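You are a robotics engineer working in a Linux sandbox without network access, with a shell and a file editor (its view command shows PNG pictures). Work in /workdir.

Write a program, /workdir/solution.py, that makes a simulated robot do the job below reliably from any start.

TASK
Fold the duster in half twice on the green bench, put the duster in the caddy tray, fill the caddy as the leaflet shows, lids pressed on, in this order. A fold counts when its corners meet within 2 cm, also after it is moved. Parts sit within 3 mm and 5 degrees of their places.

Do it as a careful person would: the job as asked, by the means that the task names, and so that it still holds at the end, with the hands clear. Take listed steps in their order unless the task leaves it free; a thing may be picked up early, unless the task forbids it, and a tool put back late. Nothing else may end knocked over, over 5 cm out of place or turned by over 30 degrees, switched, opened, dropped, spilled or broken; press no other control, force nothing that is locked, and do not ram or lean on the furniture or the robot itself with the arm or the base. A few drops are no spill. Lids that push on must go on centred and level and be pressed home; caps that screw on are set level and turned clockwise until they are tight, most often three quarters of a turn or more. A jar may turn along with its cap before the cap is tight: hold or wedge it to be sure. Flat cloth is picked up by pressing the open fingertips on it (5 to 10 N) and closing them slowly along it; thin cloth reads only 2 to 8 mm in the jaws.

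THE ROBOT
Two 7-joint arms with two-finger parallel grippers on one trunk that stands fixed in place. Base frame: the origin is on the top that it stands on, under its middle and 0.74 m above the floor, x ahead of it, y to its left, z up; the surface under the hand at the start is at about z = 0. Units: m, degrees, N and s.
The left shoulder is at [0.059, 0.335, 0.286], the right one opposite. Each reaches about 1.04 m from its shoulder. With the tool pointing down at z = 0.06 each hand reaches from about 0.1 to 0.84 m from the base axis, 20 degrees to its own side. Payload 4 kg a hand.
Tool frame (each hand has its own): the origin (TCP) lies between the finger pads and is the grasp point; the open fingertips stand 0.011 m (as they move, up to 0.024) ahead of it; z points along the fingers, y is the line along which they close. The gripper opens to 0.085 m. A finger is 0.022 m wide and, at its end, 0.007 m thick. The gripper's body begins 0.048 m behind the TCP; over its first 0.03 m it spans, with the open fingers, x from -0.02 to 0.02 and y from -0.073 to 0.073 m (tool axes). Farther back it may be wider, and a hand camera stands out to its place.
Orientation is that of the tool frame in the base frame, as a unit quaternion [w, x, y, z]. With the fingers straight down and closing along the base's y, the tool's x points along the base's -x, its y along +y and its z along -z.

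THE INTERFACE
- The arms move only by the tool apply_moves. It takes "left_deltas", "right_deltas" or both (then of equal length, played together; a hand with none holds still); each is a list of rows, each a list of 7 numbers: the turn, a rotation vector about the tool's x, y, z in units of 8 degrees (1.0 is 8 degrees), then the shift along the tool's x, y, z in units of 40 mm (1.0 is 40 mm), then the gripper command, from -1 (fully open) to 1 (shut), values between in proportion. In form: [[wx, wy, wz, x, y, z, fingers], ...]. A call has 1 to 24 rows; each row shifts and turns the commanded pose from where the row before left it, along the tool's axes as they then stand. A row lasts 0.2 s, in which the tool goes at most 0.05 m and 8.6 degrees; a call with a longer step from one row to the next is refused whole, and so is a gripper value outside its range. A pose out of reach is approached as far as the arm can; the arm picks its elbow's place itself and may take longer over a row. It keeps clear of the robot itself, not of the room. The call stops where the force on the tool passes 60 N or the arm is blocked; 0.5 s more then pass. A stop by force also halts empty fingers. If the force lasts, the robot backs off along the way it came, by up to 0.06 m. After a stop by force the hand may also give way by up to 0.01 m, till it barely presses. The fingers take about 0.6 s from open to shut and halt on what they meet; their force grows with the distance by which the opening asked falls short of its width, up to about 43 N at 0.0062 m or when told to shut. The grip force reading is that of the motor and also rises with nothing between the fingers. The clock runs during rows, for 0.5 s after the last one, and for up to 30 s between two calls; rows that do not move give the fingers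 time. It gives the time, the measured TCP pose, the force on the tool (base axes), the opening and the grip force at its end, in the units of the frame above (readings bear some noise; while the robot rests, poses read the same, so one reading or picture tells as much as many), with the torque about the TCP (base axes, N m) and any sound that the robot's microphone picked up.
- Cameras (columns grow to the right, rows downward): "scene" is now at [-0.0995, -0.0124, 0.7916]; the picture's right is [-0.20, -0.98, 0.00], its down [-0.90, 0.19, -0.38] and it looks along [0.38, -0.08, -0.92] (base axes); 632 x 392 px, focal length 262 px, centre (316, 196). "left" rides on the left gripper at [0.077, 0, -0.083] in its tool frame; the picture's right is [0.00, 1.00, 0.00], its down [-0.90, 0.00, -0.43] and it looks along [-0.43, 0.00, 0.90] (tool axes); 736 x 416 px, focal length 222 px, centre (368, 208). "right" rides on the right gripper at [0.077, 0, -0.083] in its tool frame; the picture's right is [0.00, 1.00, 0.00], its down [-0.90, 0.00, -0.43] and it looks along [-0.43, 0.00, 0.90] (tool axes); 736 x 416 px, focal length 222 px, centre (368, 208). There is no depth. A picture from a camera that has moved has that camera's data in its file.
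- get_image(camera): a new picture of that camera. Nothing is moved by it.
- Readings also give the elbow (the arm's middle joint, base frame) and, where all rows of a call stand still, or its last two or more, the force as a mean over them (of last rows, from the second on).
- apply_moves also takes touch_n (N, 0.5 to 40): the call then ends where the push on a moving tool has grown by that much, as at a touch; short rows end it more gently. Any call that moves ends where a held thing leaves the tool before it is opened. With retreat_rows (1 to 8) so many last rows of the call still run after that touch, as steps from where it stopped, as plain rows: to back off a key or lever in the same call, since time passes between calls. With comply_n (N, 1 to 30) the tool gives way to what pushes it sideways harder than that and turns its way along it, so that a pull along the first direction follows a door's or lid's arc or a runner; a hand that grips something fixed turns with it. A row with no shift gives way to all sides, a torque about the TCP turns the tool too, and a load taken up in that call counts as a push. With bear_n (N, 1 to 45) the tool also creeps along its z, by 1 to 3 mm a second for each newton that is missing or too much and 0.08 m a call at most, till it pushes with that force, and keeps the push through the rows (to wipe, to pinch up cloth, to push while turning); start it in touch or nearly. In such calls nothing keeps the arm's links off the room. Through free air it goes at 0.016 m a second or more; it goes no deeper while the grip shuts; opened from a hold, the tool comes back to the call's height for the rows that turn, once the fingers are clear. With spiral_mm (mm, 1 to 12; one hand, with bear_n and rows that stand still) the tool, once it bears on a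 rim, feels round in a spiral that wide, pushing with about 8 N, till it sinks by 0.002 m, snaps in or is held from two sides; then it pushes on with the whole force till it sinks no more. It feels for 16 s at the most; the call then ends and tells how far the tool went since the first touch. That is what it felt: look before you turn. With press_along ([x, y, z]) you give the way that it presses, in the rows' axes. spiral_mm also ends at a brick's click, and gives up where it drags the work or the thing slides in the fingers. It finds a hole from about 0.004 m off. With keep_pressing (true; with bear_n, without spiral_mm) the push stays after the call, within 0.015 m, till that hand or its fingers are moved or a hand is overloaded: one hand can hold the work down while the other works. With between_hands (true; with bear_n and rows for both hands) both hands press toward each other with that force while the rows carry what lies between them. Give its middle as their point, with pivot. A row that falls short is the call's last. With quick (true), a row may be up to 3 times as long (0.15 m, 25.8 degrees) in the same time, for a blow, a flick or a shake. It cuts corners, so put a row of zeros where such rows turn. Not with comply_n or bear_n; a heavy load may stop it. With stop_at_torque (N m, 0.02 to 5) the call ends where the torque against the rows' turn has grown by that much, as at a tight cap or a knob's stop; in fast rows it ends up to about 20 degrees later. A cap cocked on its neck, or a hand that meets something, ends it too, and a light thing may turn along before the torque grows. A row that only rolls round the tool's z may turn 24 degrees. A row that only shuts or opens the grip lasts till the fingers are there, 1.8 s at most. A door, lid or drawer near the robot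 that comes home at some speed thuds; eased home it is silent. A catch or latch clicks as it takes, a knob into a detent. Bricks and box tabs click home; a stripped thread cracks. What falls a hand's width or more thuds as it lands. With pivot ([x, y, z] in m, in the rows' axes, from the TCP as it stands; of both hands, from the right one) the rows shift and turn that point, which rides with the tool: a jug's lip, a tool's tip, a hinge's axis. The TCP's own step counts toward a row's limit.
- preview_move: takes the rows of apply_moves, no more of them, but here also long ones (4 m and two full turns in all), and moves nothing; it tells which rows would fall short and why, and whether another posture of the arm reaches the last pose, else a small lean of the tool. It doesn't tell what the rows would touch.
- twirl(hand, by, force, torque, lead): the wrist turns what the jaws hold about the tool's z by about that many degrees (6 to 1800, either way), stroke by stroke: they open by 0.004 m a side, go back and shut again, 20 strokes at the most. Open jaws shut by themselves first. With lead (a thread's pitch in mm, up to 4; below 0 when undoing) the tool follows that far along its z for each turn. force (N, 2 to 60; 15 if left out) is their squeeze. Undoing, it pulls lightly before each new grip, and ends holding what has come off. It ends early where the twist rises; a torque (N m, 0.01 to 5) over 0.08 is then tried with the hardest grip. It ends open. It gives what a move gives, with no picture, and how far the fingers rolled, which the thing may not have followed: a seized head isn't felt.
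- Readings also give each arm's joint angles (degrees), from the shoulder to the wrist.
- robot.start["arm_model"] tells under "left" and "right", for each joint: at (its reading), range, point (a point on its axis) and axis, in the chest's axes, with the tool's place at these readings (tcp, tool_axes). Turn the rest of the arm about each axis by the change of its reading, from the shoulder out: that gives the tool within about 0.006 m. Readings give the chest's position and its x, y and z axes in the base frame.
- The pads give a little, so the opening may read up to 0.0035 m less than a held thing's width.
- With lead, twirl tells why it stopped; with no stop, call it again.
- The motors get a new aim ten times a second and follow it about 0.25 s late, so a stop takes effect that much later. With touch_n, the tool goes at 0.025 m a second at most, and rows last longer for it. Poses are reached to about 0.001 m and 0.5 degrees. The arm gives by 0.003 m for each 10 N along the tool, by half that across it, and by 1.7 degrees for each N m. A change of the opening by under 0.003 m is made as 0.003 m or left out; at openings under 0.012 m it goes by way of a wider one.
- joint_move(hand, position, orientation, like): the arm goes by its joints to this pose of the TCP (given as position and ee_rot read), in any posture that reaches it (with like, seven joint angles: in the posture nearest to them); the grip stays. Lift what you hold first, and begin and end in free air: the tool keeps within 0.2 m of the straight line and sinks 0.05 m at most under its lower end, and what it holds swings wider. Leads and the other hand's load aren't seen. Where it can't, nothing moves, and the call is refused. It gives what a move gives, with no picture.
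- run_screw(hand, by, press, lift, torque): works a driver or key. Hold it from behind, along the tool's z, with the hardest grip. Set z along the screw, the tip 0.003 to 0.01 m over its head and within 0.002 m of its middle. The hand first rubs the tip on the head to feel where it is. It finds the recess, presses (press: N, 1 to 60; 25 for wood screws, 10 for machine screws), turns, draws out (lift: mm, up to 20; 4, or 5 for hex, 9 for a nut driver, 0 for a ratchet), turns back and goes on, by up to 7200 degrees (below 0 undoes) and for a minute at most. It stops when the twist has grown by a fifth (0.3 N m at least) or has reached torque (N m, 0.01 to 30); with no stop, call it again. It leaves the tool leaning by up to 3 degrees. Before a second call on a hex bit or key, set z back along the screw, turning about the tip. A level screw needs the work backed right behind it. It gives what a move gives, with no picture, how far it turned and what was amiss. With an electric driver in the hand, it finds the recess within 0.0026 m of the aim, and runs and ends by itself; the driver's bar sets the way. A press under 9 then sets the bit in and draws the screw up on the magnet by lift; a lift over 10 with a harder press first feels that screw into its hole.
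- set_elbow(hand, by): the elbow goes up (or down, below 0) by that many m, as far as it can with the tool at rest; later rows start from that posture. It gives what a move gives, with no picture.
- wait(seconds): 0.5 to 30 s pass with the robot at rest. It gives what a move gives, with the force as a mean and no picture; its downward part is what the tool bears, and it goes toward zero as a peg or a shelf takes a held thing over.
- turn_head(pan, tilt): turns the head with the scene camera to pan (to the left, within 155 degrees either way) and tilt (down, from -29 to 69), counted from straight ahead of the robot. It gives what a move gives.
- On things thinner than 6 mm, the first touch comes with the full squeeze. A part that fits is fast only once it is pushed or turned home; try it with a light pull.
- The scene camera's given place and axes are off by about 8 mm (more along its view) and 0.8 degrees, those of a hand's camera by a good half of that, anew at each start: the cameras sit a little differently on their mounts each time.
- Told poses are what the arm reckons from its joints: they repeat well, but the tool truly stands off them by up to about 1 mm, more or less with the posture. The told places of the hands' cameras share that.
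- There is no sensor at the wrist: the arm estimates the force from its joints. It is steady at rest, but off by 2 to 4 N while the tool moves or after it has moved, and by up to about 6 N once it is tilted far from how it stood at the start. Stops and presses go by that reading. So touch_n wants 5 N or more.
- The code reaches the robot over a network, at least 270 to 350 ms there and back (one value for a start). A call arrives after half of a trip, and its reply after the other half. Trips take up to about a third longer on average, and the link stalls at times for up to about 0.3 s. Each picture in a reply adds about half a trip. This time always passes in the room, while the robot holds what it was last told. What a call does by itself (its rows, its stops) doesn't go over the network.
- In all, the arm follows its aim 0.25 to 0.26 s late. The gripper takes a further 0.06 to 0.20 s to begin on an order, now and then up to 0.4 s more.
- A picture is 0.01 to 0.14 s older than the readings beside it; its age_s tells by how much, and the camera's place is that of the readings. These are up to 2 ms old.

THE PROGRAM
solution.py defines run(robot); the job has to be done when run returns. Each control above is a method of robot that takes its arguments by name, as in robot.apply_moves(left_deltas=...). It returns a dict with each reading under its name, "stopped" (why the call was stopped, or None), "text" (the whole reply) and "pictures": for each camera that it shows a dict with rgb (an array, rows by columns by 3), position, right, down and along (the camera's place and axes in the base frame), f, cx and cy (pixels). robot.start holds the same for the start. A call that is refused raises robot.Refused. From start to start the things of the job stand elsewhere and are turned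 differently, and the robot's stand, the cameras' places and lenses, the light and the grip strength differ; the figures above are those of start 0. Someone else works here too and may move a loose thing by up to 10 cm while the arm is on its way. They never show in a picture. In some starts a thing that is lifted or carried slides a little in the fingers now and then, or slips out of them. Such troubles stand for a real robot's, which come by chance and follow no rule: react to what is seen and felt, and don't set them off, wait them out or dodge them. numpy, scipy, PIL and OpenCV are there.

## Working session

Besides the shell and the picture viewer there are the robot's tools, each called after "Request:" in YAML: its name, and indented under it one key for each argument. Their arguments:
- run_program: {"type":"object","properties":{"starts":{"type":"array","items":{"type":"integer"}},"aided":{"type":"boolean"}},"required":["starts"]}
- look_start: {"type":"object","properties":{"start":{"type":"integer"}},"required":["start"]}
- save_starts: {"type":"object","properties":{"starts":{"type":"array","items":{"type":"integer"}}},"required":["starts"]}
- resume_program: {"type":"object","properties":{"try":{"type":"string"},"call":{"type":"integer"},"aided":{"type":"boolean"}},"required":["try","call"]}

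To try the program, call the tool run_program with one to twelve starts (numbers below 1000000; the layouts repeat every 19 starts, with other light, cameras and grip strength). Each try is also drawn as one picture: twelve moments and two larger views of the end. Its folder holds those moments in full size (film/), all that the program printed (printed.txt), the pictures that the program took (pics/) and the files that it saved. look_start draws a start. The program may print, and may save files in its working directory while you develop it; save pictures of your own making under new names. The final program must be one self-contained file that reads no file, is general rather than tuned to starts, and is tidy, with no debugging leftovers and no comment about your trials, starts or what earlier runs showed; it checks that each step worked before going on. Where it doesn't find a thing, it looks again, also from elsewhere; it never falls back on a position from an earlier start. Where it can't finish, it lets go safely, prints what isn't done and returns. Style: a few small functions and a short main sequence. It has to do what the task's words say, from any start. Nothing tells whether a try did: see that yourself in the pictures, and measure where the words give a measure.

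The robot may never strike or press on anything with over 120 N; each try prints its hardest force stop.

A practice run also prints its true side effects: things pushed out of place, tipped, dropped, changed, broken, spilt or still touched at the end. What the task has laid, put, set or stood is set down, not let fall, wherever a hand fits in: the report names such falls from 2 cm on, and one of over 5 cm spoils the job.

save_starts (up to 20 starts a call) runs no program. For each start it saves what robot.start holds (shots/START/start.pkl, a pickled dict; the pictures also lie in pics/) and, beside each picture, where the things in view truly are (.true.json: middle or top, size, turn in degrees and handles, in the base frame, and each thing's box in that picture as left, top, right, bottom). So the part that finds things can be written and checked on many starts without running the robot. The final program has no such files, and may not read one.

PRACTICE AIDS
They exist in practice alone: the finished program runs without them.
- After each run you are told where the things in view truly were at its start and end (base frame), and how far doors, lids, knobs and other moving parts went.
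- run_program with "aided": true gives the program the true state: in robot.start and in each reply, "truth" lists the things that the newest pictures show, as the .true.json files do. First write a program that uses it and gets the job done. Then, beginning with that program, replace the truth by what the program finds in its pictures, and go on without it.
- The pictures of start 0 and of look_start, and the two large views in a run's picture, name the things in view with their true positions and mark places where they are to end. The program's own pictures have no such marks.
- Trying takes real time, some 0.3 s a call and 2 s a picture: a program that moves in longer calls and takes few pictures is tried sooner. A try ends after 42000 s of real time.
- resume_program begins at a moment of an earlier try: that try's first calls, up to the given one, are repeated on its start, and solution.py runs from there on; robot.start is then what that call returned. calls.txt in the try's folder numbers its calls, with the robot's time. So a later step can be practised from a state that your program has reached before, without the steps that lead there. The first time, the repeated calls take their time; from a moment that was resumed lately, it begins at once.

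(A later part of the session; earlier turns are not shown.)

Request:
run_program:
  starts: [456,458,460,461,462,463,465,466]
  aided: true

```text
start 456: the program ran to its end; ended at 1017 s after 406 calls; force stops 0; side effects: none; picture: runs/044_start456/film.png
truly, at the start (base frame, m): duster middle [0.365, 0.42, 0.017], its own corners [[0.29, 0.346, 0.012], [0.268, 0.432, 0.014], [0.429, 0.43, 0.001], [0.409, 0.327, 0.001]], 25% lying open; green bench top [0.375, -0.085, 0.0], turned 90.0 degrees; caddy tray top [0.415, -0.028, 0.018], turned 90.0 degrees; small oil bottle middle [0.147, -0.386, 0.015], turned -90.0 degrees; small cleaner bottle middle [0.268, -0.431, 0.015], turned 180.0 degrees; small cream bottle middle [0.278, -0.203, 0.053], turned 119.0 degrees; polish tin middle [0.195, 0.052, 0.022], turned -177.0 degrees; polish tin middle [0.272, -0.048, 0.026], turned 83.0 degrees; shine brush middle [0.187, -0.301, 0.023], turned 127.0 degrees; polish knob middle [0.357, -0.448, 0.014], turned -37.0 degrees; polish lid middle [0.466, -0.357, 0.017], turned 21.0 degrees; polish lid middle [0.201, -0.122, 0.016], turned -10.0 degrees; care caddy middle [0.415, -0.107, 0.026], turned -90.0 degrees; caddy board middle [0.365, -0.155, 0.006], turned -90.0 degrees; caddy leaflet middle [0.664, -0.065, 0.133], turned -94.0 degrees
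truly, at the end (base frame, m): duster middle [0.365, 0.42, 0.017], its own corners [[0.29, 0.346, 0.012], [0.268, 0.432, 0.014], [0.429, 0.43, 0.001], [0.409, 0.327, 0.001]], 25% lying open; green bench top [0.375, -0.085, 0.0], turned 90.0 degrees; caddy tray top [0.415, -0.028, 0.018], turned 90.0 degrees; small oil bottle middle [0.486, -0.163, 0.059], turned -170.0 degrees; small cleaner bottle middle [0.486, -0.21, 0.059], turned -67.0 degrees; small cream bottle middle [0.486, -0.258, 0.059], turned -152.0 degrees; polish tin middle [0.194, 0.052, 0.022], turned -177.0 degrees; polish tin middle [0.272, -0.048, 0.026], turned 83.0 degrees; shine brush middle [0.349, -0.185, 0.034], turned 90.0 degrees; polish knob middle [0.35, -0.259, 0.041], turned 80.0 degrees; polish lid middle [0.466, -0.357, 0.017], turned 21.0 degrees; polish lid middle [0.201, -0.122, 0.015], turned -10.0 degrees; caddy board middle [0.365, -0.155, 0.006], turned -90.0 degrees; care caddy middle [0.415, -0.107, 0.026], turned -90.0 degrees; leather coin purse middle [0.405, 0.596, 0.008], turned -4.0 degrees; balm tin middle [0.275, 0.596, 0.008], turned -85.0 degrees
oil bottle: stopped in row 6 (right hand): the held thing left the tool; the commanded pose is now the measured one; trying again
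cleaner bottle: stopped in row 7 (right hand): the held thing left the tool; the commanded pose is now the measured one; trying again
cream bottle: practice drop; trying again
cream bottle: practice drop; trying again
brush: practice drop; trying again
knob: practice drop; trying again

start 458: the program ran to its end; ended at 999 s after 356 calls; force stops 0; side effects: none; picture: runs/044_start458/film.png
truly, at the start (base frame, m): duster middle [0.385, 0.302, 0.017], its own corners [[0.294, 0.245, 0.001], [0.292, 0.323, 0.018], [0.478, 0.327, 0.001], [0.451, 0.223, 0.001]], 25% lying open; green bench top [0.375, -0.185, 0.0], turned 90.0 degrees; caddy tray top [0.415, -0.128, 0.018], turned 90.0 degrees; small oil bottle middle [0.335, -0.545, 0.015], turned -1.0 degrees; small cleaner bottle middle [0.305, -0.423, 0.053], turned 77.0 degrees; small cream bottle middle [0.383, -0.432, 0.053], turned -52.0 degrees; polish tin middle [0.213, -0.021, 0.026], turned -176.0 degrees; polish tin middle [0.192, -0.11, 0.021], turned 115.0 degrees; shine brush middle [0.234, -0.507, 0.023], turned 149.0 degrees; polish knob middle [0.413, -0.547, 0.014], turned -157.0 degrees; polish lid middle [0.26, -0.311, 0.017], turned -22.0 degrees; polish lid middle [0.225, -0.192, 0.017], turned -94.0 degrees; caddy leaflet middle [0.648, -0.245, 0.133], turned -89.0 degrees; care caddy middle [0.415, -0.207, 0.026], turned -90.0 degrees; caddy board middle [0.365, -0.255, 0.006], turned -90.0 degrees
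truly, at the end (base frame, m): duster middle [0.385, 0.302, 0.017], its own corners [[0.294, 0.245, 0.001], [0.292, 0.323, 0.018], [0.478, 0.327, 0.001], [0.451, 0.223, 0.001]], 25% lying open; green bench top [0.375, -0.185, 0.0], turned 90.0 degrees; caddy tray top [0.415, -0.128, 0.018], turned 90.0 degrees; small oil bottle middle [0.486, -0.262, 0.059], turned 177.0 degrees; small cleaner bottle middle [0.485, -0.31, 0.059], turned 26.0 degrees; small cream bottle middle [0.485, -0.358, 0.059], turned -64.0 degrees; polish tin middle [0.213, -0.021, 0.026], turned -176.0 degrees; polish tin middle [0.192, -0.11, 0.021], turned 116.0 degrees; shine brush middle [0.349, -0.285, 0.034], turned 90.0 degrees; polish knob middle [0.349, -0.36, 0.041], turned 81.0 degrees; polish lid middle [0.26, -0.311, 0.017], turned -22.0 degrees; polish lid middle [0.225, -0.192, 0.017], turned -94.0 degrees; caddy board middle [0.365, -0.255, 0.006], turned -90.0 degrees; care caddy middle [0.415, -0.207, 0.026], turned -90.0 degrees; caddy leaflet middle [0.648, -0.245, 0.133], turned -89.0 degrees; leather coin purse middle [0.405, 0.496, 0.008], turned -4.0 degrees
truly, parts that move: brown mailer right inner wall turns from 90 (shut) to 0 (open) degrees: 0 at the start, 0 to 0 on the way, 0 at the end; brown mailer right wall top turns from 90 (shut) to 0 (open) degrees: 0 at the start, 0 to 0 on the way, 0 at the end
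cleaner bottle: practice drop; trying again
cleaner bottle: practice drop; trying again
cream bottle: practice drop; trying again
brush: practice drop; trying again
knob: practice drop; trying again

start 460: the program ran to its end; ended at 770 s after 288 calls; force stops 0; side effects: none; picture: runs/044_start460/film.png
truly, at the start (base frame, m): duster middle [0.388, 0.344, 0.018], its own corners [[0.303, 0.277, 0.014], [0.295, 0.354, 0.008], [0.446, 0.356, 0.001], [0.433, 0.251, 0.001]], 21% lying open; green bench top [0.375, -0.135, 0.0], turned 90.0 degrees; caddy tray top [0.415, -0.078, 0.018], turned 90.0 degrees; small oil bottle middle [0.364, -0.49, 0.015], turned 2.0 degrees; small cleaner bottle middle [0.482, -0.374, 0.053], turned 83.0 degrees; small cream bottle middle [0.434, -0.481, 0.015], turned -1.0 degrees; polish tin middle [0.222, 0.009, 0.026], turned -70.0 degrees; polish tin middle [0.329, -0.39, 0.026], turned -174.0 degrees; shine brush middle [0.206, -0.412, 0.028], turned 162.0 degrees; polish knob middle [0.495, -0.502, 0.014], turned 0.0 degrees; polish lid middle [0.21, -0.311, 0.017], turned 163.0 degrees; polish lid middle [0.25, -0.181, 0.017], turned 90.0 degrees; caddy leaflet middle [0.661, -0.147, 0.133], turned -88.0 degrees; care caddy middle [0.415, -0.157, 0.026], turned -90.0 degrees; caddy board middle [0.365, -0.205, 0.006], turned -90.0 degrees
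truly, at the end (base frame, m): duster middle [0.388, 0.344, 0.018], its own corners [[0.303, 0.277, 0.014], [0.295, 0.354, 0.008], [0.446, 0.356, 0.001], [0.433, 0.251, 0.001]], 21% lying open; green bench top [0.375, -0.135, 0.0], turned 90.0 degrees; caddy tray top [0.415, -0.078, 0.018], turned 90.0 degrees; small oil bottle middle [0.485, -0.212, 0.059], turned -112.0 degrees; small cleaner bottle middle [0.486, -0.26, 0.059], turned 84.0 degrees; small cream bottle middle [0.485, -0.308, 0.059], turned 81.0 degrees; polish tin middle [0.222, 0.009, 0.026], turned -70.0 degrees; polish tin middle [0.329, -0.39, 0.026], turned -174.0 degrees; shine brush middle [0.35, -0.235, 0.034], turned 90.0 degrees; polish knob middle [0.35, -0.309, 0.041], turned 39.0 degrees; polish lid middle [0.21, -0.311, 0.017], turned 163.0 degrees; polish lid middle [0.25, -0.181, 0.017], turned 90.0 degrees; caddy board middle [0.365, -0.205, 0.006], turned -90.0 degrees; care caddy middle [0.415, -0.157, 0.026], turned -90.0 degrees; leather coin purse middle [0.405, 0.546, 0.008], turned -4.0 degrees; caddy leaflet middle [0.661, -0.147, 0.133], turned -88.0 degrees
cleaner bottle: practice drop; trying again
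brush: practice drop; trying again
knob: practice drop; trying again

start 461: the program ran to its end; ended at 1613 s after 484 calls; force stops 0; side effects: none; picture: runs/044_start461/film.png
truly, at the start (base frame, m): duster middle [0.403, 0.285, 0.016], its own corners [[0.307, 0.26, 0.001], [0.335, 0.347, 0.01], [0.473, 0.258, 0.001], [0.415, 0.185, 0.001]], 25% lying open; green bench top [0.375, -0.185, 0.0], turned 90.0 degrees; caddy tray top [0.415, -0.128, 0.018], turned 90.0 degrees; small oil bottle middle [0.269, -0.388, 0.053], turned 101.0 degrees; small cleaner bottle middle [0.571, -0.509, 0.015], turned -112.0 degrees; small cream bottle middle [0.47, -0.549, 0.015], turned -179.0 degrees; polish tin middle [0.208, -0.05, 0.026], turned -23.0 degrees; polish tin middle [0.192, -0.128, 0.021], turned -96.0 degrees; shine brush middle [0.194, -0.45, 0.025], turned 162.0 degrees; polish knob middle [0.315, -0.553, 0.014], turned -170.0 degrees; polish lid middle [0.228, -0.31, 0.017], turned 36.0 degrees; polish lid middle [0.25, -0.231, 0.017], turned 90.0 degrees; care caddy middle [0.415, -0.207, 0.026], turned -90.0 degrees; caddy board middle [0.365, -0.255, 0.006], turned -90.0 degrees
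truly, at the end (base frame, m): duster middle [0.403, 0.285, 0.016], its own corners [[0.307, 0.26, 0.001], [0.335, 0.347, 0.01], [0.473, 0.258, 0.001], [0.415, 0.185, 0.001]], 25% lying open; green bench top [0.375, -0.185, 0.0], turned 90.0 degrees; caddy tray top [0.415, -0.128, 0.018], turned 90.0 degrees; small oil bottle middle [0.485, -0.262, 0.059], turned 99.0 degrees; small cream bottle middle [0.486, -0.358, 0.059], turned 10.0 degrees; polish tin middle [0.208, -0.05, 0.026], turned -23.0 degrees; polish tin middle [0.192, -0.128, 0.021], turned -96.0 degrees; shine brush middle [0.35, -0.284, 0.034], turned 90.0 degrees; polish knob middle [0.349, -0.359, 0.041], turned 103.0 degrees; polish lid middle [0.228, -0.31, 0.017], turned 36.0 degrees; polish lid middle [0.25, -0.231, 0.017], turned 90.0 degrees; caddy board middle [0.365, -0.255, 0.006], turned -90.0 degrees; care caddy middle [0.415, -0.207, 0.026], turned -90.0 degrees; leather coin purse middle [0.405, 0.496, 0.008], turned -4.0 degrees; caddy leaflet middle [0.666, -0.244, 0.133], turned -91.0 degrees; balm tin middle [0.275, 0.496, 0.008], turned -85.0 degrees
truly, parts that move: brown mailer right inner wall turns from 90 (shut) to 0 (open) degrees: 0 at the start, 0 to 0 on the way, 0 at the end; brown mailer right wall top turns from 90 (shut) to 0 (open) degrees: 0 at the start, 0 to 0 on the way, 0 at the end
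oil bottle: practice drop; trying again
oil bottle: practice drop; trying again
cleaner bottle: stopped in row 5 (right hand): the held thing left the tool; the commanded pose is now the measured one; trying again
cleaner bottle: no way to take the cleaner bottle; trying again
cleaner bottle: no way to take the cleaner bottle; trying again
cleaner bottle: no way to take the cleaner bottle; trying again
cleaner bottle: no way to take the cleaner bottle; trying again
cleaner bottle: no way to take the cleaner bottle; trying again
brush: practice drop; trying again
brush: the brush is not where it should be; trying again
knob: practice drop; trying again

start 462: the program ran to its end; ended at 919 s after 327 calls; force stops 0; side effects: none; picture: runs/044_start462/film.png
truly, at the start (base frame, m): duster middle [0.351, 0.312, 0.018], its own corners [[0.27, 0.253, 0.003], [0.262, 0.338, 0.017], [0.457, 0.339, 0.001], [0.426, 0.236, 0.001]], 25% lying open; green bench top [0.375, -0.185, 0.0], turned 90.0 degrees; caddy tray top [0.415, -0.128, 0.018], turned 90.0 degrees; small oil bottle middle [0.218, -0.531, 0.015], turned 0.0 degrees; small cleaner bottle middle [0.213, -0.439, 0.053], turned -131.0 degrees; small cream bottle middle [0.378, -0.417, 0.053], turned -77.0 degrees; polish tin middle [0.216, -0.031, 0.026], turned -172.0 degrees; polish tin middle [0.275, -0.105, 0.026], turned -167.0 degrees; shine brush middle [0.443, -0.52, 0.014], turned 6.0 degrees; polish knob middle [0.312, -0.48, 0.035], turned 154.0 degrees; polish lid middle [0.24, -0.338, 0.017], turned 67.0 degrees; polish lid middle [0.2, -0.24, 0.015], turned 103.0 degrees; caddy leaflet middle [0.652, -0.183, 0.133], turned -89.0 degrees; care caddy middle [0.415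, -0.207, 0.026], turned -90.0 degrees; caddy board middle [0.365, -0.255, 0.006], turned -90.0 degrees
truly, at the end (base frame, m): duster middle [0.351, 0.312, 0.018], its own corners [[0.27, 0.253, 0.003], [0.262, 0.338, 0.017], [0.457, 0.339, 0.001], [0.426, 0.236, 0.001]], 25% lying open; green bench top [0.375, -0.185, 0.0], turned 90.0 degrees; caddy tray top [0.415, -0.128, 0.018], turned 90.0 degrees; small oil bottle middle [0.485, -0.262, 0.059], turned -44.0 degrees; small cleaner bottle middle [0.485, -0.31, 0.059], turned -120.0 degrees; small cream bottle middle [0.486, -0.358, 0.059], turned -69.0 degrees; polish tin middle [0.216, -0.031, 0.026], turned -171.0 degrees; polish tin middle [0.275, -0.105, 0.026], turned -167.0 degrees; shine brush middle [0.349, -0.283, 0.034], turned -90.0 degrees; polish knob middle [0.349, -0.36, 0.041], turned 135.0 degrees; polish lid middle [0.24, -0.338, 0.017], turned 67.0 degrees; polish lid middle [0.2, -0.24, 0.015], turned 103.0 degrees; caddy board middle [0.365, -0.255, 0.006], turned -90.0 degrees; care caddy middle [0.415, -0.207, 0.026], turned -90.0 degrees; leather coin purse middle [0.405, 0.496, 0.008], turned -4.0 degrees; caddy leaflet middle [0.652, -0.183, 0.133], turned -89.0 degrees
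truly, parts that move: brown mailer right inner wall turns from 90 (shut) to 0 (open) degrees: 0 at the start, 0 to 0 on the way, 0 at the end
oil bottle: stopped in row 3 (right hand): the arm was blocked; the commanded pose is now the measured one; trying again
cleaner bottle: practice drop; trying again
cleaner bottle: the cleaner bottle is not where it should be; trying again
cleaner bottle: the cleaner bottle is not where it should be; trying again
cleaner bottle: the cleaner bottle is not where it should be; trying again
cleaner bottle: the cleaner bottle is not where it should be; trying again
cleaner bottle: the cleaner bottle is not where it should be; trying again
cream bottle: practice drop; trying again
brush: practice drop; trying again
knob: practice drop; trying again

start 463: the program ran to its end; ended at 921 s after 336 calls; force stops 0; side effects: none; picture: runs/044_start463/film.png
truly, at the start (base frame, m): duster middle [0.412, 0.358, 0.016], its own corners [[0.336, 0.304, 0.001], [0.322, 0.392, 0.011], [0.485, 0.348, 0.001], [0.445, 0.264, 0.001]], 25% lying open; green bench top [0.375, -0.085, 0.0], turned 90.0 degrees; caddy tray top [0.415, -0.028, 0.018], turned 90.0 degrees; small oil bottle middle [0.386, -0.407, 0.041], turned -50.0 degrees; small cleaner bottle middle [0.522, -0.345, 0.053], turned -94.0 degrees; small cream bottle middle [0.328, -0.431, 0.015], turned 0.0 degrees; polish tin middle [0.231, 0.093, 0.021], turned -31.0 degrees; polish tin middle [0.213, -0.015, 0.026], turned -40.0 degrees; shine brush middle [0.209, -0.311, 0.028], turned 47.0 degrees; polish knob middle [0.218, -0.386, 0.035], turned -31.0 degrees; polish lid middle [0.25, -0.217, 0.017], turned 90.0 degrees; polish lid middle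 [0.25, -0.131, 0.017], turned 90.0 degrees; care caddy middle [0.415, -0.107, 0.026], turned -90.0 degrees; caddy leaflet middle [0.648, -0.082, 0.133], turned -92.0 degrees; caddy board middle [0.365, -0.155, 0.006], turned -90.0 degrees
truly, at the end (base frame, m): duster middle [0.412, 0.358, 0.016], its own corners [[0.336, 0.304, 0.001], [0.322, 0.392, 0.011], [0.485, 0.348, 0.001], [0.445, 0.264, 0.001]], 25% lying open; green bench top [0.375, -0.085, 0.0], turned 90.0 degrees; caddy tray top [0.416, -0.026, 0.018], turned 90.0 degrees; small oil bottle middle [0.484, -0.16, 0.059], turned 129.0 degrees; small cleaner bottle middle [0.485, -0.209, 0.059], turned -74.0 degrees; small cream bottle middle [0.486, -0.256, 0.059], turned -28.0 degrees; polish tin middle [0.231, 0.093, 0.021], turned -32.0 degrees; polish tin middle [0.213, -0.015, 0.026], turned -40.0 degrees; shine brush middle [0.349, -0.181, 0.034], turned 90.0 degrees; polish knob middle [0.349, -0.257, 0.041], turned -29.0 degrees; polish lid middle [0.25, -0.217, 0.017], turned 90.0 degrees; polish lid middle [0.25, -0.131, 0.017], turned 90.0 degrees; caddy board middle [0.365, -0.155, 0.006], turned -90.0 degrees; care caddy middle [0.415, -0.105, 0.026], turned -90.0 degrees; leather coin purse middle [0.405, 0.596, 0.008], turned -4.0 degrees; caddy leaflet middle [0.648, -0.082, 0.133], turned -92.0 degrees
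oil bottle: practice drop; trying again
oil bottle: practice drop; trying again
oil bottle: no way to take the oil bottle; trying again
cleaner bottle: practice drop; trying again
cleaner bottle: the cleaner bottle is not where it should be; trying again
cleaner bottle: the cleaner bottle is not where it should be; trying again
cleaner bottle: the cleaner bottle is not where it should be; trying again
cleaner bottle: the cleaner bottle is not where it should be; trying again
cleaner bottle: the cleaner bottle is not where it should be; trying again
brush: practice drop; trying again
knob: practice drop; trying again

start 465: the program ran to its end; ended at 971 s after 367 calls; force stops 0; side effects: none; picture: runs/044_start465/film.png
truly, at the start (base frame, m): duster middle [0.386, 0.368, 0.02], its own corners [[0.314, 0.285, 0.023], [0.292, 0.362, 0.003], [0.452, 0.376, 0.001], [0.446, 0.29, 0.001]], 22% lying open; green bench top [0.325, -0.135, 0.0], turned 90.0 degrees; caddy tray top [0.365, -0.078, 0.018], turned 90.0 degrees; small oil bottle middle [0.375, -0.395, 0.053], turned -90.0 degrees; small cleaner bottle middle [0.304, -0.398, 0.053], turned 67.0 degrees; small cream bottle middle [0.252, -0.502, 0.015], turned 0.0 degrees; polish tin middle [0.163, 0.011, 0.026], turned -155.0 degrees; polish tin middle [0.192, -0.105, 0.026], turned 150.0 degrees; polish knob middle [0.451, -0.387, 0.035], turned 124.0 degrees; polish lid middle [0.2, -0.267, 0.017], turned 90.0 degrees; polish lid middle [0.2, -0.181, 0.017], turned 90.0 degrees; caddy leaflet middle [0.613, -0.191, 0.133], turned -88.0 degrees; care caddy middle [0.365, -0.157, 0.026], turned -90.0 degrees; caddy board middle [0.315, -0.205, 0.006], turned -90.0 degrees
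truly, at the end (base frame, m): duster middle [0.386, 0.368, 0.02], its own corners [[0.314, 0.285, 0.023], [0.292, 0.362, 0.003], [0.452, 0.376, 0.001], [0.446, 0.29, 0.001]], 22% lying open; green bench top [0.325, -0.135, 0.0], turned 90.0 degrees; caddy tray top [0.364, -0.075, 0.018], turned 90.0 degrees; small oil bottle middle [0.434, -0.209, 0.059], turned -96.0 degrees; small cleaner bottle middle [0.436, -0.256, 0.059], turned 57.0 degrees; small cream bottle middle [0.435, -0.306, 0.059], turned -8.0 degrees; polish tin middle [0.163, 0.011, 0.026], turned -155.0 degrees; polish tin middle [0.192, -0.105, 0.026], turned 150.0 degrees; shine brush middle [0.298, -0.233, 0.034], turned -89.0 degrees; polish knob middle [0.299, -0.307, 0.041], turned 178.0 degrees; polish lid middle [0.2, -0.267, 0.017], turned 90.0 degrees; polish lid middle [0.2, -0.181, 0.017], turned 90.0 degrees; caddy board middle [0.315, -0.205, 0.006], turned -90.0 degrees; care caddy middle [0.365, -0.154, 0.026], turned -90.0 degrees; caddy leaflet middle [0.613, -0.191, 0.133], turned -88.0 degrees; leather coin purse middle [0.355, 0.546, 0.008], turned -4.0 degrees
oil bottle: practice drop; trying again
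oil bottle: practice drop; trying again
cleaner bottle: practice drop; trying again
cream bottle: stopped in row 13 (right hand): the held thing left the tool; the commanded pose is now the measured one; trying again
brush: practice drop; trying again
knob: practice drop; trying again

start 466: the program ran to its end; ended at 1191 s after 451 calls; force stops 0; side effects: none; picture: runs/044_start466/film.png
truly, at the start (base frame, m): duster middle [0.442, 0.405, 0.019], its own corners [[0.345, 0.358, 0.005], [0.353, 0.431, 0.021], [0.513, 0.407, 0.001], [0.47, 0.313, 0.001]], 22% lying open; green bench top [0.375, -0.085, 0.0], turned 90.0 degrees; caddy tray top [0.415, -0.028, 0.018], turned 90.0 degrees; small oil bottle middle [0.474, -0.448, 0.015], turned -1.0 degrees; small cleaner bottle middle [0.471, -0.32, 0.053], turned -169.0 degrees; small cream bottle middle [0.401, -0.351, 0.053], turned 106.0 degrees; polish tin middle [0.228, 0.046, 0.026], turned 33.0 degrees; polish tin middle [0.194, -0.053, 0.022], turned -79.0 degrees; shine brush middle [0.222, -0.296, 0.028], turned 14.0 degrees; polish knob middle [0.265, -0.365, 0.035], turned 45.0 degrees; polish lid middle [0.198, -0.215, 0.015], turned -52.0 degrees; polish lid middle [0.208, -0.129, 0.017], turned -84.0 degrees; care caddy middle [0.415, -0.107, 0.026], turned -90.0 degrees; caddy board middle [0.365, -0.155, 0.006], turned -90.0 degrees; caddy leaflet middle [0.66, -0.137, 0.133], turned -85.0 degrees
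truly, at the end (base frame, m): duster middle [0.442, 0.405, 0.019], its own corners [[0.345, 0.358, 0.005], [0.353, 0.431, 0.021], [0.513, 0.407, 0.001], [0.47, 0.313, 0.001]], 22% lying open; green bench top [0.375, -0.085, 0.0], turned 90.0 degrees; caddy tray top [0.415, -0.028, 0.018], turned 90.0 degrees; small oil bottle middle [0.485, -0.161, 0.059], turned 146.0 degrees; small cleaner bottle middle [0.485, -0.21, 0.059], turned -155.0 degrees; small cream bottle middle [0.486, -0.257, 0.059], turned 96.0 degrees; polish tin middle [0.228, 0.046, 0.026], turned 33.0 degrees; polish tin middle [0.194, -0.053, 0.022], turned -79.0 degrees; shine brush middle [0.349, -0.184, 0.034], turned 90.0 degrees; polish knob middle [0.35, -0.258, 0.041], turned 74.0 degrees; polish lid middle [0.198, -0.215, 0.014], turned -52.0 degrees; polish lid middle [0.208, -0.129, 0.017], turned -83.0 degrees; caddy board middle [0.365, -0.155, 0.006], turned -90.0 degrees; care caddy middle [0.415, -0.107, 0.026], turned -90.0 degrees; leather coin purse middle [0.405, 0.596, 0.008], turned -4.0 degrees; caddy leaflet middle [0.66, -0.137, 0.133], turned -85.0 degrees
oil bottle: stopped in row 6 (right hand): the held thing left the tool; the commanded pose is now the measured one; trying again
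cleaner bottle: practice drop; trying again
cleaner bottle: the cleaner bottle is not where it should be; trying again
cleaner bottle: the cleaner bottle is not where it should be; trying again
cleaner bottle: the cleaner bottle is not where it should be; trying again
cleaner bottle: the cleaner bottle is not where it should be; trying again
cleaner bottle: the cleaner bottle is not where it should be; trying again
cream bottle: practice drop; trying again
cream bottle: practice drop; trying again
brush: practice drop; trying again
knob: the knob is not where it should be; trying again
knob: practice drop; trying again
```

```bash
cd /workdir && for s in 456 461 462 463 466; do echo == $s; grep -E "PLANT|no plant|est |FURTHER|TROUBLE|FITTED|END|CRASH|gripped|bottle call" runs/044_start$s/log.txt | sed 's/^\[ *[0-9]*\] *//' | cut -c1-135 | awk '/FITTED cream/{exit} {print}' | head -42; done
```

```text
== 456
est black tin [-144,59,26] tilt 0 dir 93 true-est [0,0,0] 0 83.0
no plant (0.356, -0.3)
no plant (-0.115, 0.08)
no plant (0.356, -0.37)
oil bottle call 25 t 65.3 home False tilt 90 pitch [45, 45] swings 1
look 29 q 0.47 d [0.2, 0.5, -0.0] ang 0.3 true-est [-0.6, -0.6, 0.1] tilt 90
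gripped -0.0007 29.8
TROUBLE stopped in row 6 (right hand): the held thing left the tool; the commanded pose is now the measured one
est oil bottle [-288,-276,15] tilt 90 dir 177 true-est [0,0,0] 90 -92.0
oil bottle call 50 t 139.8 home False tilt 90 pitch [30, 30] swings 1
look 54 q 0.41 d [-0.4, 0.1, -0.0] ang 0.3 true-est [0.6, -0.3, 0.0] tilt 90
gripped -0.0005 33.1
held 59 q 0.11 d [-8.5, -0.0, -14.4] ang 0.0 true-est [10.7, -0.4, 5.1] tilt 109
look 66 q 0.47 d [5.6, -0.2, -2.2] ang 0.7 true-est [3.3, -0.1, 2.2] tilt 90
oil bottle call 66 t 190.7 home False tilt 90 pitch [33, 60] swings 4
look 74 q 0.49 d [3.9, -0.3, -0.0] ang 0.5 true-est [-0.6, 0.2, 0.1] tilt 90
gripped -0.0005 33.5
held 79 q 0.33 d [0.0, 0.0, 0.0] ang 0.0 true-est [-0.5, 0.1, 0.7] tilt 1
look 86 q 0.44 d [0.1, 0.1, -0.1] ang 0.6 true-est [-0.2, -0.4, 0.1] tilt 0
oil bottle call 86 t 235.9 home True tilt 0 pitch [0, 0] swings 4
look 93 q 0.43 d [-0.1, -0.2, 0.0] ang 0.0 true-est [-0.1, -0.2, -0.0] tilt 0
gripped -0.0005 32.8
held 99 q 0.39 d [0.0, 0.0, 0.0] ang 0.0 true-est [-0.6, -0.2, 0.4] tilt 0
look 106 q 0.36 d [0.5, -1.0, 1.3] ang 1.7 true-est [0.1, -0.3, -1.3] tilt 0
FITTED oil bottle 106 285
no plant (0, -0.197)
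no plant (-0.227, -0.05)
no plant (0.35, -0.42)
cleaner bottle call 106 t 285.0 home False tilt 90 pitch [30, 60] swings 0
look 110 q 0.54 d [-0.6, 0.4, -0.0] ang 0.4 true-est [-0.7, -0.3, 0.0] tilt 90
gripped -0.0005 26.7
held 116 q 0.37 d [0.0, 0.0, 0.0] ang 0.0 true-est [-0.0, -0.3, 1.0] tilt 0
look 123 q 0.46 d [0.2, 0.6, 0.7] ang 0.7 true-est [-0.4, -0.9, -0.7] tilt 0
cleaner bottle call 123 t 329.6 home True tilt 0 pitch [0, 0] swings 2
look 129 q 0.5 d [-0.2, -0.7, 0.0] ang 0.0 true-est [-0.2, -0.2, -0.0] tilt 0
gripped -0.0005 27.7
TROUBLE stopped in row 7 (right hand): the held thing left the tool; the commanded pose is now the measured one
est cleaner bottle [-99,-405,15] tilt 90 dir 36 true-est [-2,-1,0] 90 125.0
cleaner bottle call 150 t 393.9 home False tilt 90 pitch [45, 45] swings 3
look 156 q 0.56 d [-1.1, -0.7, 0.0] ang 0.7 true-est [-0.6, -0.2, 0.1] tilt 90
gripped -0.0005 32.6
held 162 q 0.27 d [0.0, 0.0, 0.0] ang 0.0 true-est [0.2, 0.1, 0.4] tilt 0
== 461
est black tin [-224,78,21] tilt 22 dir 178 true-est [1,1,0] 21 -96.0
oil bottle call 30 t 91.7 home True tilt 0 pitch [15, 15] swings 0
look 33 q 0.28 d [-1.2, 0.4, 0.0] ang 0.0 true-est [0.8, 0.4, -0.0] tilt 0
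gripped -0.0004 27.0
TROUBLE practice drop
est oil bottle [67,-56,69] tilt 0 dir 110 true-est [3,1,-10] 0 87.0
oil bottle call 53 t 164.9 home True tilt 0 pitch [0, 0] swings 0
look 56 q 0.21 d [2.9, 4.6, -0.0] ang 0.0 true-est [0.0, -4.0, -10.0] tilt 0
gripped -0.0004 27.5
TROUBLE practice drop
est oil bottle [67,-30,53] tilt 59 dir 93 true-est [2,1,-1] 59 107.0
oil bottle call 74 t 224.2 home False tilt 59 pitch [29, 30] swings 0
look 77 q 0.48 d [1.0, -0.8, -0.2] ang 0.5 true-est [0.7, 1.5, -0.5] tilt 59
gripped -0.0004 26.6
held 82 q 0.46 d [0.0, 0.0, 0.0] ang 0.0 true-est [0.4, 0.5, 1.6] tilt 1
look 89 q 0.44 d [0.6, 0.9, -1.6] ang 0.5 true-est [-0.4, -0.2, 1.6] tilt 0
oil bottle call 89 t 273.3 home True tilt 0 pitch [0, 0] swings 0
look 92 q 0.38 d [-0.4, -2.0, 0.0] ang 0.0 true-est [0.0, 1.8, -0.0] tilt 0
gripped -0.0004 27.5
held 97 q 0.45 d [0.0, 0.0, -17.3] ang 0.0 true-est [0.4, 1.6, -0.6] tilt 1
look 104 q 0.38 d [-0.5, 0.5, 0.4] ang 2.2 true-est [0.7, 0.6, -0.4] tilt 0
FITTED oil bottle 104 304
PLANT cleaner bottle (0.35, -0.42) 75 104
look 107 q 0.56 d [1.7, -1.0, 0.0] ang 1.0 true-est [-0.6, 1.4, 0.0] tilt 90
gripped -0.0001 27.1
FURTHER 131 False
est cleaner bottle [353,-422,15] tilt 90 dir -104 true-est [-1,1,0] 90 165.0
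cleaner bottle call 144 t 427.4 home False tilt 90 pitch [30, 0] swings 0
look 147 q 0.52 d [-0.6, 0.1, 0.0] ang 0.4 true-est [-0.4, 0.4, 0.0] tilt 90
gripped 0.0009 25.4
TROUBLE stopped in row 5 (right hand): the held thing left the tool; the commanded pose is now the measured one
FURTHER 167 False
est cleaner bottle [365,-424,15] tilt 90 dir -96 true-est [-1,0,0] 90 -180.0
TROUBLE no way to take the cleaner bottle
FURTHER 195 False
est cleaner bottle [364,-423,15] tilt 90 dir -96 true-est [-1,0,0] 90 -180.0
TROUBLE no way to take the cleaner bottle
FURTHER 223 False
est cleaner bottle [364,-424,15] tilt 90 dir -95 true-est [0,0,0] 90 -180.0
TROUBLE no way to take the cleaner bottle
FURTHER 251 False
est cleaner bottle [365,-423,15] tilt 90 dir -96 true-est [-1,0,0] 90 -180.0
== 462
est black tin [-140,102,26] tilt 0 dir -152 true-est [1,0,0] 0 -167.0
no plant (0.0, 0.3)
no plant (-0.15, -0.563)
no plant (0.1, -0.563)
oil bottle call 25 t 64.8 home False tilt 90 pitch [30, 60] swings 1
look 29 q 0.43 d [-0.7, 1.6, -0.0] ang 0.8 true-est [0.7, -1.1, 0.1] tilt 90
gripped -0.0004 32.7
held 35 q 0.09 d [14.2, -0.2, 7.8] ang 0.0 true-est [-5.9, 0.7, -30.1] tilt 7
TROUBLE stopped in row 3 (right hand): the arm was blocked; the commanded pose is now the measured one
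est oil bottle [-153,-340,41] tilt 0 dir 138 true-est [0,0,0] 0 -46.0
oil bottle call 55 t 146.9 home True tilt 0 pitch [0, 0] swings 0
look 58 q 0.5 d [0.1, 0.2, 0.0] ang 0.0 true-est [0.1, -0.6, -0.0] tilt 0
gripped -0.0004 29.0
held 64 q 0.46 d [0.0, 0.0, 0.0] ang 0.0 true-est [0.1, 0.2, 0.9] tilt 0
look 71 q 0.5 d [-0.1, -0.5, 1.3] ang 2.3 true-est [0.4, 0.6, -1.3] tilt 0
FITTED oil bottle 71 193
cleaner bottle call 71 t 193.2 home True tilt 0 pitch [15, 15] swings 0
look 74 q 0.36 d [0.9, -0.4, 0.0] ang 0.0 true-est [0.4, -0.3, -0.0] tilt 0
gripped -0.0004 32.3
TROUBLE practice drop
est cleaner bottle [71,-104,74] tilt 20 dir 168 true-est [-2,0,-15] 0 -120.0
cleaner bottle call 92 t 242.0 home False tilt 20 pitch [7, 15] swings 0
look 95 q 0.11 d [5.8, -1.8, -0.1] ang 1.7 true-est [-7.5, 2.1, -14.9] tilt 0
TROUBLE the cleaner bottle is not where it should be
est cleaner bottle [72,-104,72] tilt 20 dir 168 true-est [-2,0,-13] 0 -120.0
cleaner bottle call 112 t 303.6 home False tilt 20 pitch [6, 15] swings 0
look 115 q 0.11 d [4.1, -1.5, -0.1] ang 2.0 true-est [-6.5, 1.9, -13.0] tilt 0
TROUBLE the cleaner bottle is not where it should be
est cleaner bottle [71,-104,72] tilt 20 dir 168 true-est [-2,1,-13] 0 -120.0
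cleaner bottle call 132 t 367.1 home False tilt 20 pitch [6, 15] swings 0
look 135 q 0.11 d [4.5, -0.6, -0.1] ang 1.2 true-est [-6.8, 1.3, -13.4] tilt 0
TROUBLE the cleaner bottle is not where it should be
est cleaner bottle [71,-104,73] tilt 20 dir 168 true-est [-2,1,-14] 0 -120.0
cleaner bottle call 152 t 429.3 home False tilt 20 pitch [7, 15] swings 0
look 155 q 0.11 d [5.0, -1.1, -0.1] ang 1.0 true-est [-7.0, 1.6, -14.2] tilt 0
TROUBLE the cleaner bottle is not where it should be
est cleaner bottle [71,-104,73] tilt 20 dir 168 true-est [-2,1,-14] 0 -120.0
cleaner bottle call 172 t 490.8 home False tilt 20 pitch [6, 15] swings 0
look 175 q 0.11 d [5.2, -1.4, -0.0] ang 0.7 true-est [-7.1, 1.9, -13.8] tilt 0
TROUBLE the cleaner bottle is not where it should be
est cleaner bottle [71,-104,73] tilt 20 dir 168 true-est [-2,0,-14] 0 -120.0
END the cleaner bottle is not in its place
== 463
est black tin [-202,92,26] tilt 0 dir 54 true-est [0,0,0] 0 -40.0
oil bottle call 24 t 61.3 home True tilt 0 pitch [0, 0] swings 0
look 27 q 0.43 d [-0.1, -0.6, -0.0] ang 0.0 true-est [-0.2, 0.2, 0.0] tilt 0
gripped -0.0006 22.5
TROUBLE practice drop
est oil bottle [48,-120,69] tilt 0 dir 85 true-est [1,0,0] 0 -43.0
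oil bottle call 47 t 113.5 home True tilt 0 pitch [0, 0] swings 0
look 50 q 0.54 d [0.4, -0.1, -0.0] ang 0.0 true-est [0.3, 0.0, 0.0] tilt 0
gripped -0.0006 25.1
TROUBLE practice drop
est oil bottle [125,-45,15] tilt 90 dir 90 true-est [-2,-1,2] 92 -179.0
TROUBLE no way to take the oil bottle
est oil bottle [124,-45,15] tilt 90 dir 89 true-est [0,-1,2] 92 -179.0
oil bottle call 82 t 215.4 home False tilt 90 pitch [15, 0] swings 1
look 87 q 0.41 d [1.0, -1.0, 0.0] ang 0.8 true-est [-1.4, 0.1, 2.2] tilt 92
gripped 0.0006 23.7
held 93 q 0.51 d [0.0, 0.0, 0.0] ang 0.0 true-est [0.0, -0.5, 2.8] tilt 93
look 100 q 0.51 d [0.7, 4.8, 1.2] ang 3.6 true-est [0.7, -0.0, -0.3] tilt 90
oil bottle call 100 t 273.8 home False tilt 90 pitch [30, 60] swings 1
look 105 q 0.53 d [0.6, -0.1, -0.0] ang 1.1 true-est [0.2, 0.1, 0.0] tilt 90
gripped -0.0006 25.4
held 111 q 0.3 d [0.0, 0.0, 0.0] ang 0.0 true-est [0.4, 0.3, 0.1] tilt 1
look 118 q 0.47 d [-0.7, -0.7, 0.8] ang 0.5 true-est [0.2, 0.5, -0.8] tilt 0
oil bottle call 118 t 321.6 home True tilt 0 pitch [0, 0] swings 2
look 124 q 0.26 d [0.7, 0.5, -0.0] ang 0.0 true-est [-0.5, 0.0, 0.0] tilt 0
gripped -0.0006 23.6
held 130 q 0.44 d [0.0, 0.0, 0.0] ang 0.0 true-est [-0.5, -0.0, -0.1] tilt 0
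look 137 q 0.42 d [-0.5, 0.6, 1.3] ang 1.6 true-est [-0.3, -0.8, -1.3] tilt 0
FITTED oil bottle 137 364
cleaner bottle call 137 t 363.6 home True tilt 0 pitch [0, 0] swings 0
look 140 q 0.5 d [-0.5, -0.3, -0.0] ang 0.0 true-est [0.5, -0.3, 0.0] tilt 0
gripped -0.0006 23.6
TROUBLE practice drop
est cleaner bottle [72,-104,72] tilt 21 dir 169 true-est [-2,0,-13] 0 -74.0
cleaner bottle call 162 t 426.4 home False tilt 21 pitch [7, 15] swings 0
look 165 q 0.1 d [4.8, -0.7, 0.0] ang 1.0 true-est [-7.1, 1.2, -13.3] tilt 0
TROUBLE the cleaner bottle is not where it should be
est cleaner bottle [71,-104,73] tilt 21 dir 169 true-est [-2,1,-14] 0 -74.0
cleaner bottle call 180 t 480.8 home False tilt 21 pitch [8, 15] swings 0
look 183 q 0.1 d [5.5, -1.2, -0.1] ang 1.7 true-est [-7.1, 1.8, -13.9] tilt 0
TROUBLE the cleaner bottle is not where it should be
est cleaner bottle [72,-104,72] tilt 21 dir 169 true-est [-3,1,-13] 0 -74.0
== 466
est black tin [-220,55,22] tilt 26 dir 177 true-est [-2,0,0] 24 -79.0
PLANT oil bottle (0.35, -0.42) 75 25
look 28 q 0.37 d [-0.8, 1.0, 0.0] ang 0.3 true-est [-0.7, 1.1, 0.2] tilt 90
gripped -0.0001 22.5
FURTHER 56 False
est oil bottle [352,-420,15] tilt 90 dir 76 true-est [-1,1,0] 90 164.0
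oil bottle call 70 t 185.1 home False tilt 90 pitch [15, 0] swings 1
look 75 q 0.47 d [-0.3, 0.7, -0.0] ang 2.0 true-est [-0.7, -0.0, 0.2] tilt 90
gripped -0.0001 23.2
held 80 q 0.55 d [0.0, 0.0, 0.0] ang 0.0 true-est [-1.3, 0.9, -1.8] tilt 90
look 87 q 0.51 d [3.5, -0.1, 1.6] ang 2.4 true-est [0.1, -0.7, -0.7] tilt 90
oil bottle call 87 t 246.3 home False tilt 90 pitch [30, 60] swings 2
look 93 q 0.46 d [1.0, -1.2, -0.0] ang 0.9 true-est [-1.0, 0.5, 0.0] tilt 90
gripped -0.0003 22.4
TROUBLE stopped in row 6 (right hand): the held thing left the tool; the commanded pose is now the measured one
FURTHER 116 False
est oil bottle [169,-504,41] tilt 0 dir -152 true-est [0,1,0] 0 136.0
oil bottle call 130 t 372.0 home True tilt 0 pitch [15, 15] swings 0
look 133 q 0.46 d [0.1, -0.6, -0.0] ang 0.0 true-est [-0.3, 1.7, 0.0] tilt 0
gripped -0.0003 26.2
held 139 q 0.35 d [0.0, 0.0, 0.0] ang 0.0 true-est [-1.1, 0.4, 0.2] tilt 0
look 146 q 0.37 d [-0.1, -3.1, -0.9] ang 4.1 true-est [-1.4, 3.8, 0.9] tilt 0
FITTED oil bottle 146 418
cleaner bottle call 146 t 417.9 home True tilt 0 pitch [0, 0] swings 0
look 149 q 0.39 d [-0.5, 0.2, -0.0] ang 0.0 true-est [-1.0, 0.4, 0.0] tilt 0
gripped -0.0003 26.7
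TROUBLE practice drop
est cleaner bottle [74,-103,72] tilt 20 dir 171 true-est [-4,0,-13] 0 -155.0
cleaner bottle call 168 t 464.6 home False tilt 20 pitch [7, 15] swings 0
look 171 q 0.11 d [3.9, -0.8, -0.1] ang 1.0 true-est [-8.1, 1.0, -12.7] tilt 0
TROUBLE the cleaner bottle is not where it should be
est cleaner bottle [73,-104,73] tilt 20 dir 170 true-est [-4,1,-14] 0 -155.0
cleaner bottle call 186 t 519.7 home False tilt 20 pitch [7, 15] swings 0
look 189 q 0.11 d [4.7, -1.3, -0.1] ang 1.4 true-est [-8.3, 1.9, -13.6] tilt 0
TROUBLE the cleaner bottle is not where it should be
est cleaner bottle [74,-104,72] tilt 20 dir 171 true-est [-4,0,-13] 0 -155.0
cleaner bottle call 204 t 573.9 home False tilt 20 pitch [7, 15] swings 0
look 207 q 0.11 d [4.7, -1.0, -0.1] ang 0.8 true-est [-8.7, 1.4, -13.1] tilt 0
TROUBLE the cleaner bottle is not where it should be
est cleaner bottle [74,-103,72] tilt 20 dir 170 true-est [-4,0,-13] 0 -155.0
cleaner bottle call 222 t 627.9 home False tilt 20 pitch [7, 15] swings 0
look 225 q 0.11 d [4.0, -1.0, -0.1] ang 1.0 true-est [-8.2, 1.3, -13.0] tilt 0
```

```bash
cd /workdir && cat src/45_shape.py | sed -n 60,141p; cat > dev/t_home.py <<'E'
# t_home.py RUNDIR CALL... : replay and save the pictures of the surveys that end at these calls
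import sys,os,pickle,types,tempfile; sys.path.insert(0,'/workdir/dev')
run,want=os.path.abspath(sys.argv[1]),list(map(int,sys.argv[2:])); sys.argv=sys.argv[:1]
from replay import *
os.chdir(tempfile.mkdtemp()); m=types.ModuleType('sol'); sys.modules['sol']=m; ns=m.__dict__; exec(open(run+'/solution.py').read(),ns)
fp=ns['find_parts']
def fp2(rig,parts,pictures):
    if rig.robot.n in want:
        pickle.dump(dict(start=rig.robot.start,room=(rig.room.board,rig.room.caddy,rig.room.leaflet),frames={p.name:p.frame for p in rig.parts},names=[p.name for p in parts],truth=rig.robot.truth,pics=[(p.rgb.astype(np.float16),p.camera,p.focal,p.centre,p.free) for p in pictures]),open(f'/workdir/dev/dumps/sv_{os.path.basename(run)}_{rig.robot.n}.pk','wb'))
        if rig.robot.n==want[-1]: raise Done
    return fp(rig,parts,pictures)
ns.update(find_parts=fp2,print=lambda *a,**k:None)
r=Replay(run); r.start['pictures']={'scene':{'rgb':cv2.imread(glob.glob(run+'/pics/000_scene.png')[0])[:,:,::-1]}} if glob.glob(run+'/pics/000_scene.png') else {}
try: ns['run'](r)
except Done: pass
print(open('log.txt').read()[-300:])
E
ls runs/044_start462/pics | head -8; (timeout 500 python3 dev/t_home.py runs/044_start462 92 &  timeout 500 python3 dev/t_home.py runs/044_start461 53; wait); ls dev/dumps | grep sv_
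```

```text
    """One or several solids that move as one."""

    def __init__(self, *solids, count=160):
        self.solids, rng = solids, np.random.default_rng(0)
        points, normals, colours = (np.concatenate(c) for c in zip(*(solid.skin(count, rng) for solid in solids)))
        bare = ~self.holds(points + 0.002 * normals)
        self.points, self.normals, self.colours = points[bare], normals[bare], colours[bare]
        self.hull = np.concatenate([solid.rings[:, ::2].reshape(-1, 3) for solid in solids])

    def holds(self, points):
        return np.any([solid.distance(points) < -0.0004 for solid in self.solids], axis=0)

    def edges(self, eye):
        points, *rest = (np.concatenate(column) for column in zip(*(solid.edges(eye) for solid in self.solids)))
        hidden = self.holds(points + np.geomspace(0.0015, 0.06, 12)[:, None, None] * unit(eye - points)).any(axis=0)
        return [column[~hidden] for column in (points, *rest)]


def likeness(shape, frames, pictures):
    """From -1 to 1 for each pose: how well the colours of the shape agree with the pictures."""
    points, agreed, seen = apply(frames, shape.points), 0, 0
    worth = np.where(shape.colours == COLOURS.index(METAL), 1, 2)    # metal looks like the board, so it proves nothing
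    for picture in pictures:
        cells = picture.cells(picture.project(points))
        eyes = np.einsum("nji,nj->ni", frames[:, :3, :3], picture.camera[:3, 3] - frames[:, :3, 3])
        weights = np.maximum(unit(eyes) @ shape.normals.T, 0) * picture.free[cells]
        agreed += (weights * (worth * picture.chances[(shape.colours, *cells)] - 1)).sum(axis=1)
        seen += weights.sum(axis=1)
    return agreed / (seen + 0.05 * len(shape.points))


def edge_matches(shape, frame, picture, reach):
    """Search across each edge of the shape: its points, the normals and pixels found, and how clear each is."""
    points, along, inward, colours = shape.edges(apply(inv(frame), picture.camera[:3, 3]))
    pixels, ahead, inside = (picture.project(apply(frame, points + 0.001 * v)) for v in (0, along, inward))
    tangents = unit(ahead - pixels)
    normals = tangents[:, ::-1] * [1, -1]
    normals *= np.where(((inside - pixels) * normals).sum(axis=1) > 0, -1, 1)[:, None]
    offsets = np.arange(-reach - 1.5, reach + 1.6, 0.5)
    spots = pixels[:, None] + offsets[:, None] * normals[:, None]
    shades = np.mean([sample(picture.rgb, spots + side * tangents[:, None]) for side in (-1, 0, 1)], axis=0)
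    steps = norm(shades[:, 3:] - shades[:, :-3])
    own = picture.chances[(colours[:, None], *picture.cells(spots))]
    clear = steps[:, 1:-1] / (norm(shades[:, 4:-1] + shades[:, 1:-4]) / 2 + 0.3)
    peaks = (steps[:, 1:-1] >= steps[:, :-2]) & (steps[:, 1:-1] > steps[:, 2:])
    middle = offsets[2:-3] + 0.25
    merit = peaks * np.sqrt(clear) * (0.6 + 0.5 * (own[:, :-5] - own[:, 5:])) * np.exp(-0.5 * (middle / reach) ** 2)
    rows, best = np.arange(len(points)), merit.argmax(axis=1)
    before, top, after = (steps[rows, best + k] for k in range(3))
    found = middle[best] + 0.25 * ((after - before) / np.maximum(2 * top - before - after, 1e-6)).clip(-1, 1)
    weights = (clear[rows, best] / 0.12).clip(0, 1) ** 2 * (merit[rows, best] > 0)
    usable = picture.free[picture.cells(spots[:, [0, len(offsets) // 2, -1]])].all(axis=1)
    return [column[usable] for column in (points, normals, pixels + found[:, None] * normals, weights)]


def nudge(values):
    return pose(values[:3], Rotation.from_rotvec(values[3:6]).as_matrix())


def fit_edges(sightings, arrange, spreads, reaches):
    """Least squares over values with these spreads, for pairs of shape and picture; arrange(values) gives the poses.

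    Gives the values and, per pair, how many edge points are borne out and how many were looked for."""
    values, spreads = np.zeros(len(spreads)), np.array(spreads)

    def misses(trial, matches):
        return np.concatenate([((picture.project(apply(frame, points)) - found) * normals).sum(axis=1)
                               for (_, picture), frame, (points, normals, found, _) in zip(sightings, arrange(trial), matches)])

    for reach in reaches:
        matches = [edge_matches(shape, frame, picture, reach) for (shape, picture), frame in zip(sightings, arrange(values))]
        clarity, miss = np.concatenate([m[3] for m in matches]), misses(values, matches)
        effect = np.transpose([misses(values + 1e-3 * step, matches) - miss for step in np.diag(spreads)]) / 1e-3
        step = np.zeros(len(values))
        for _ in range(4):
            weights = clarity / (1 + ((miss + effect @ step) / (0.25 * reach)) ** 2) / (0.5 * reach) ** 2
            step = -np.linalg.solve(effect.T * weights @ effect + np.eye(len(step)), effect.T * weights @ miss + values / spreads)
        values = values + step * spreads
    borne = np.split(clarity * np.exp(-0.5 * ((miss + effect @ step) / 0.6) ** 2), np.cumsum([len(m[0]) for m in matches])[:-1])
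    return values, np.array([(b.sum(), len(b)) for b in borne])


000_left.json
000_left.png
000_right.json
000_right.png
000_scene.json
000_scene.png
001_scene.json
001_scene.png


sv_044_start461_53.pk
sv_044_start462_92.pk
```

```bash
cd /workdir && cat > dev/t_home2.py <<'E'
import sys,pickle,glob; sys.path.insert(0,'/workdir/dev')
from off import *
ns=load_src(); globals().update({k:v for k,v in ns.items() if k[:2]!='__'})
def load(f):
    d=pickle.load(open(f,'rb')); r=Fake(ns,0); r.start=d['start']; rig=Rig(r); rig.room=Room(*d['room']); P={p.name:p for p in leaflet_parts()}
    rig.parts=[P[n] for n in d['frames']]
    for p in rig.parts: p.frame=d['frames'][p.name]
    return rig,[P[n] for n in d['names']],[Picture(np.float32(p[0]),*p[1:]) for p in d['pics']]
if __name__=='__main__':
  ims=[]
  for f in sorted(glob.glob('/workdir/dev/dumps/sv_*')):
    rig,parts,pics=load(f); p=parts[0]; H=rig.room.caddy@p.home
    F,q=refine(p,H,pics,(0.002,)*3+(0.05,)*3); print(f[-20:],p.name,'home',round(q,3),((F-H)[:3,3]*1000).round(1),round(angle_between(F[:3,2],Z),1),'like',likeness(p.shape,F[None],pics).round(2))
    for spot in spots_of(rig,p.colour,pics):
        for g in guesses(rig,p,pics,spot):
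            G,q=refine(p,g,pics)
            if q>.2: print('   ',round(q,3),((p.middle(G)-p.middle(H))*1000).round(),round(angle_between(G[:3,2],Z)),likeness(p.shape,G[None],pics).round(2))
    row=[]
    for pc in pics:
        u=pc.project(p.middle(H)).astype(int); im=np.pad((pc.rgb*200).clip(0,255).astype(np.uint8)*np.where(pc.free,1,.6)[...,None],((60,60),(60,60),(0,0))); u=u.clip(0,[735,415]); row.append(cv2.resize(im[u[1]:u[1]+120,u[0]:u[0]+120].astype(np.uint8),(240,240))[...,::-1])
    ims.append(np.hstack(row[:5]))
  cv2.imwrite('/workdir/v/a.png',np.vstack(ims))
E
python3 dev/t_home2.py
```

```text
v_044_start461_53.pk oil bottle home 0.523 [1.7 0.3 2.1] 3.7 like [0.58]
    0.529 [-3. -1.  6.] 5 [0.62]
    0.494 [-3. -1.  6.] 5 [0.52]
v_044_start462_92.pk cleaner bottle home 0.379 [1.1 0.  0.3] 0.4 like [0.08]
    0.422 [ 2. -0. 15.] 20 [0.41]
```

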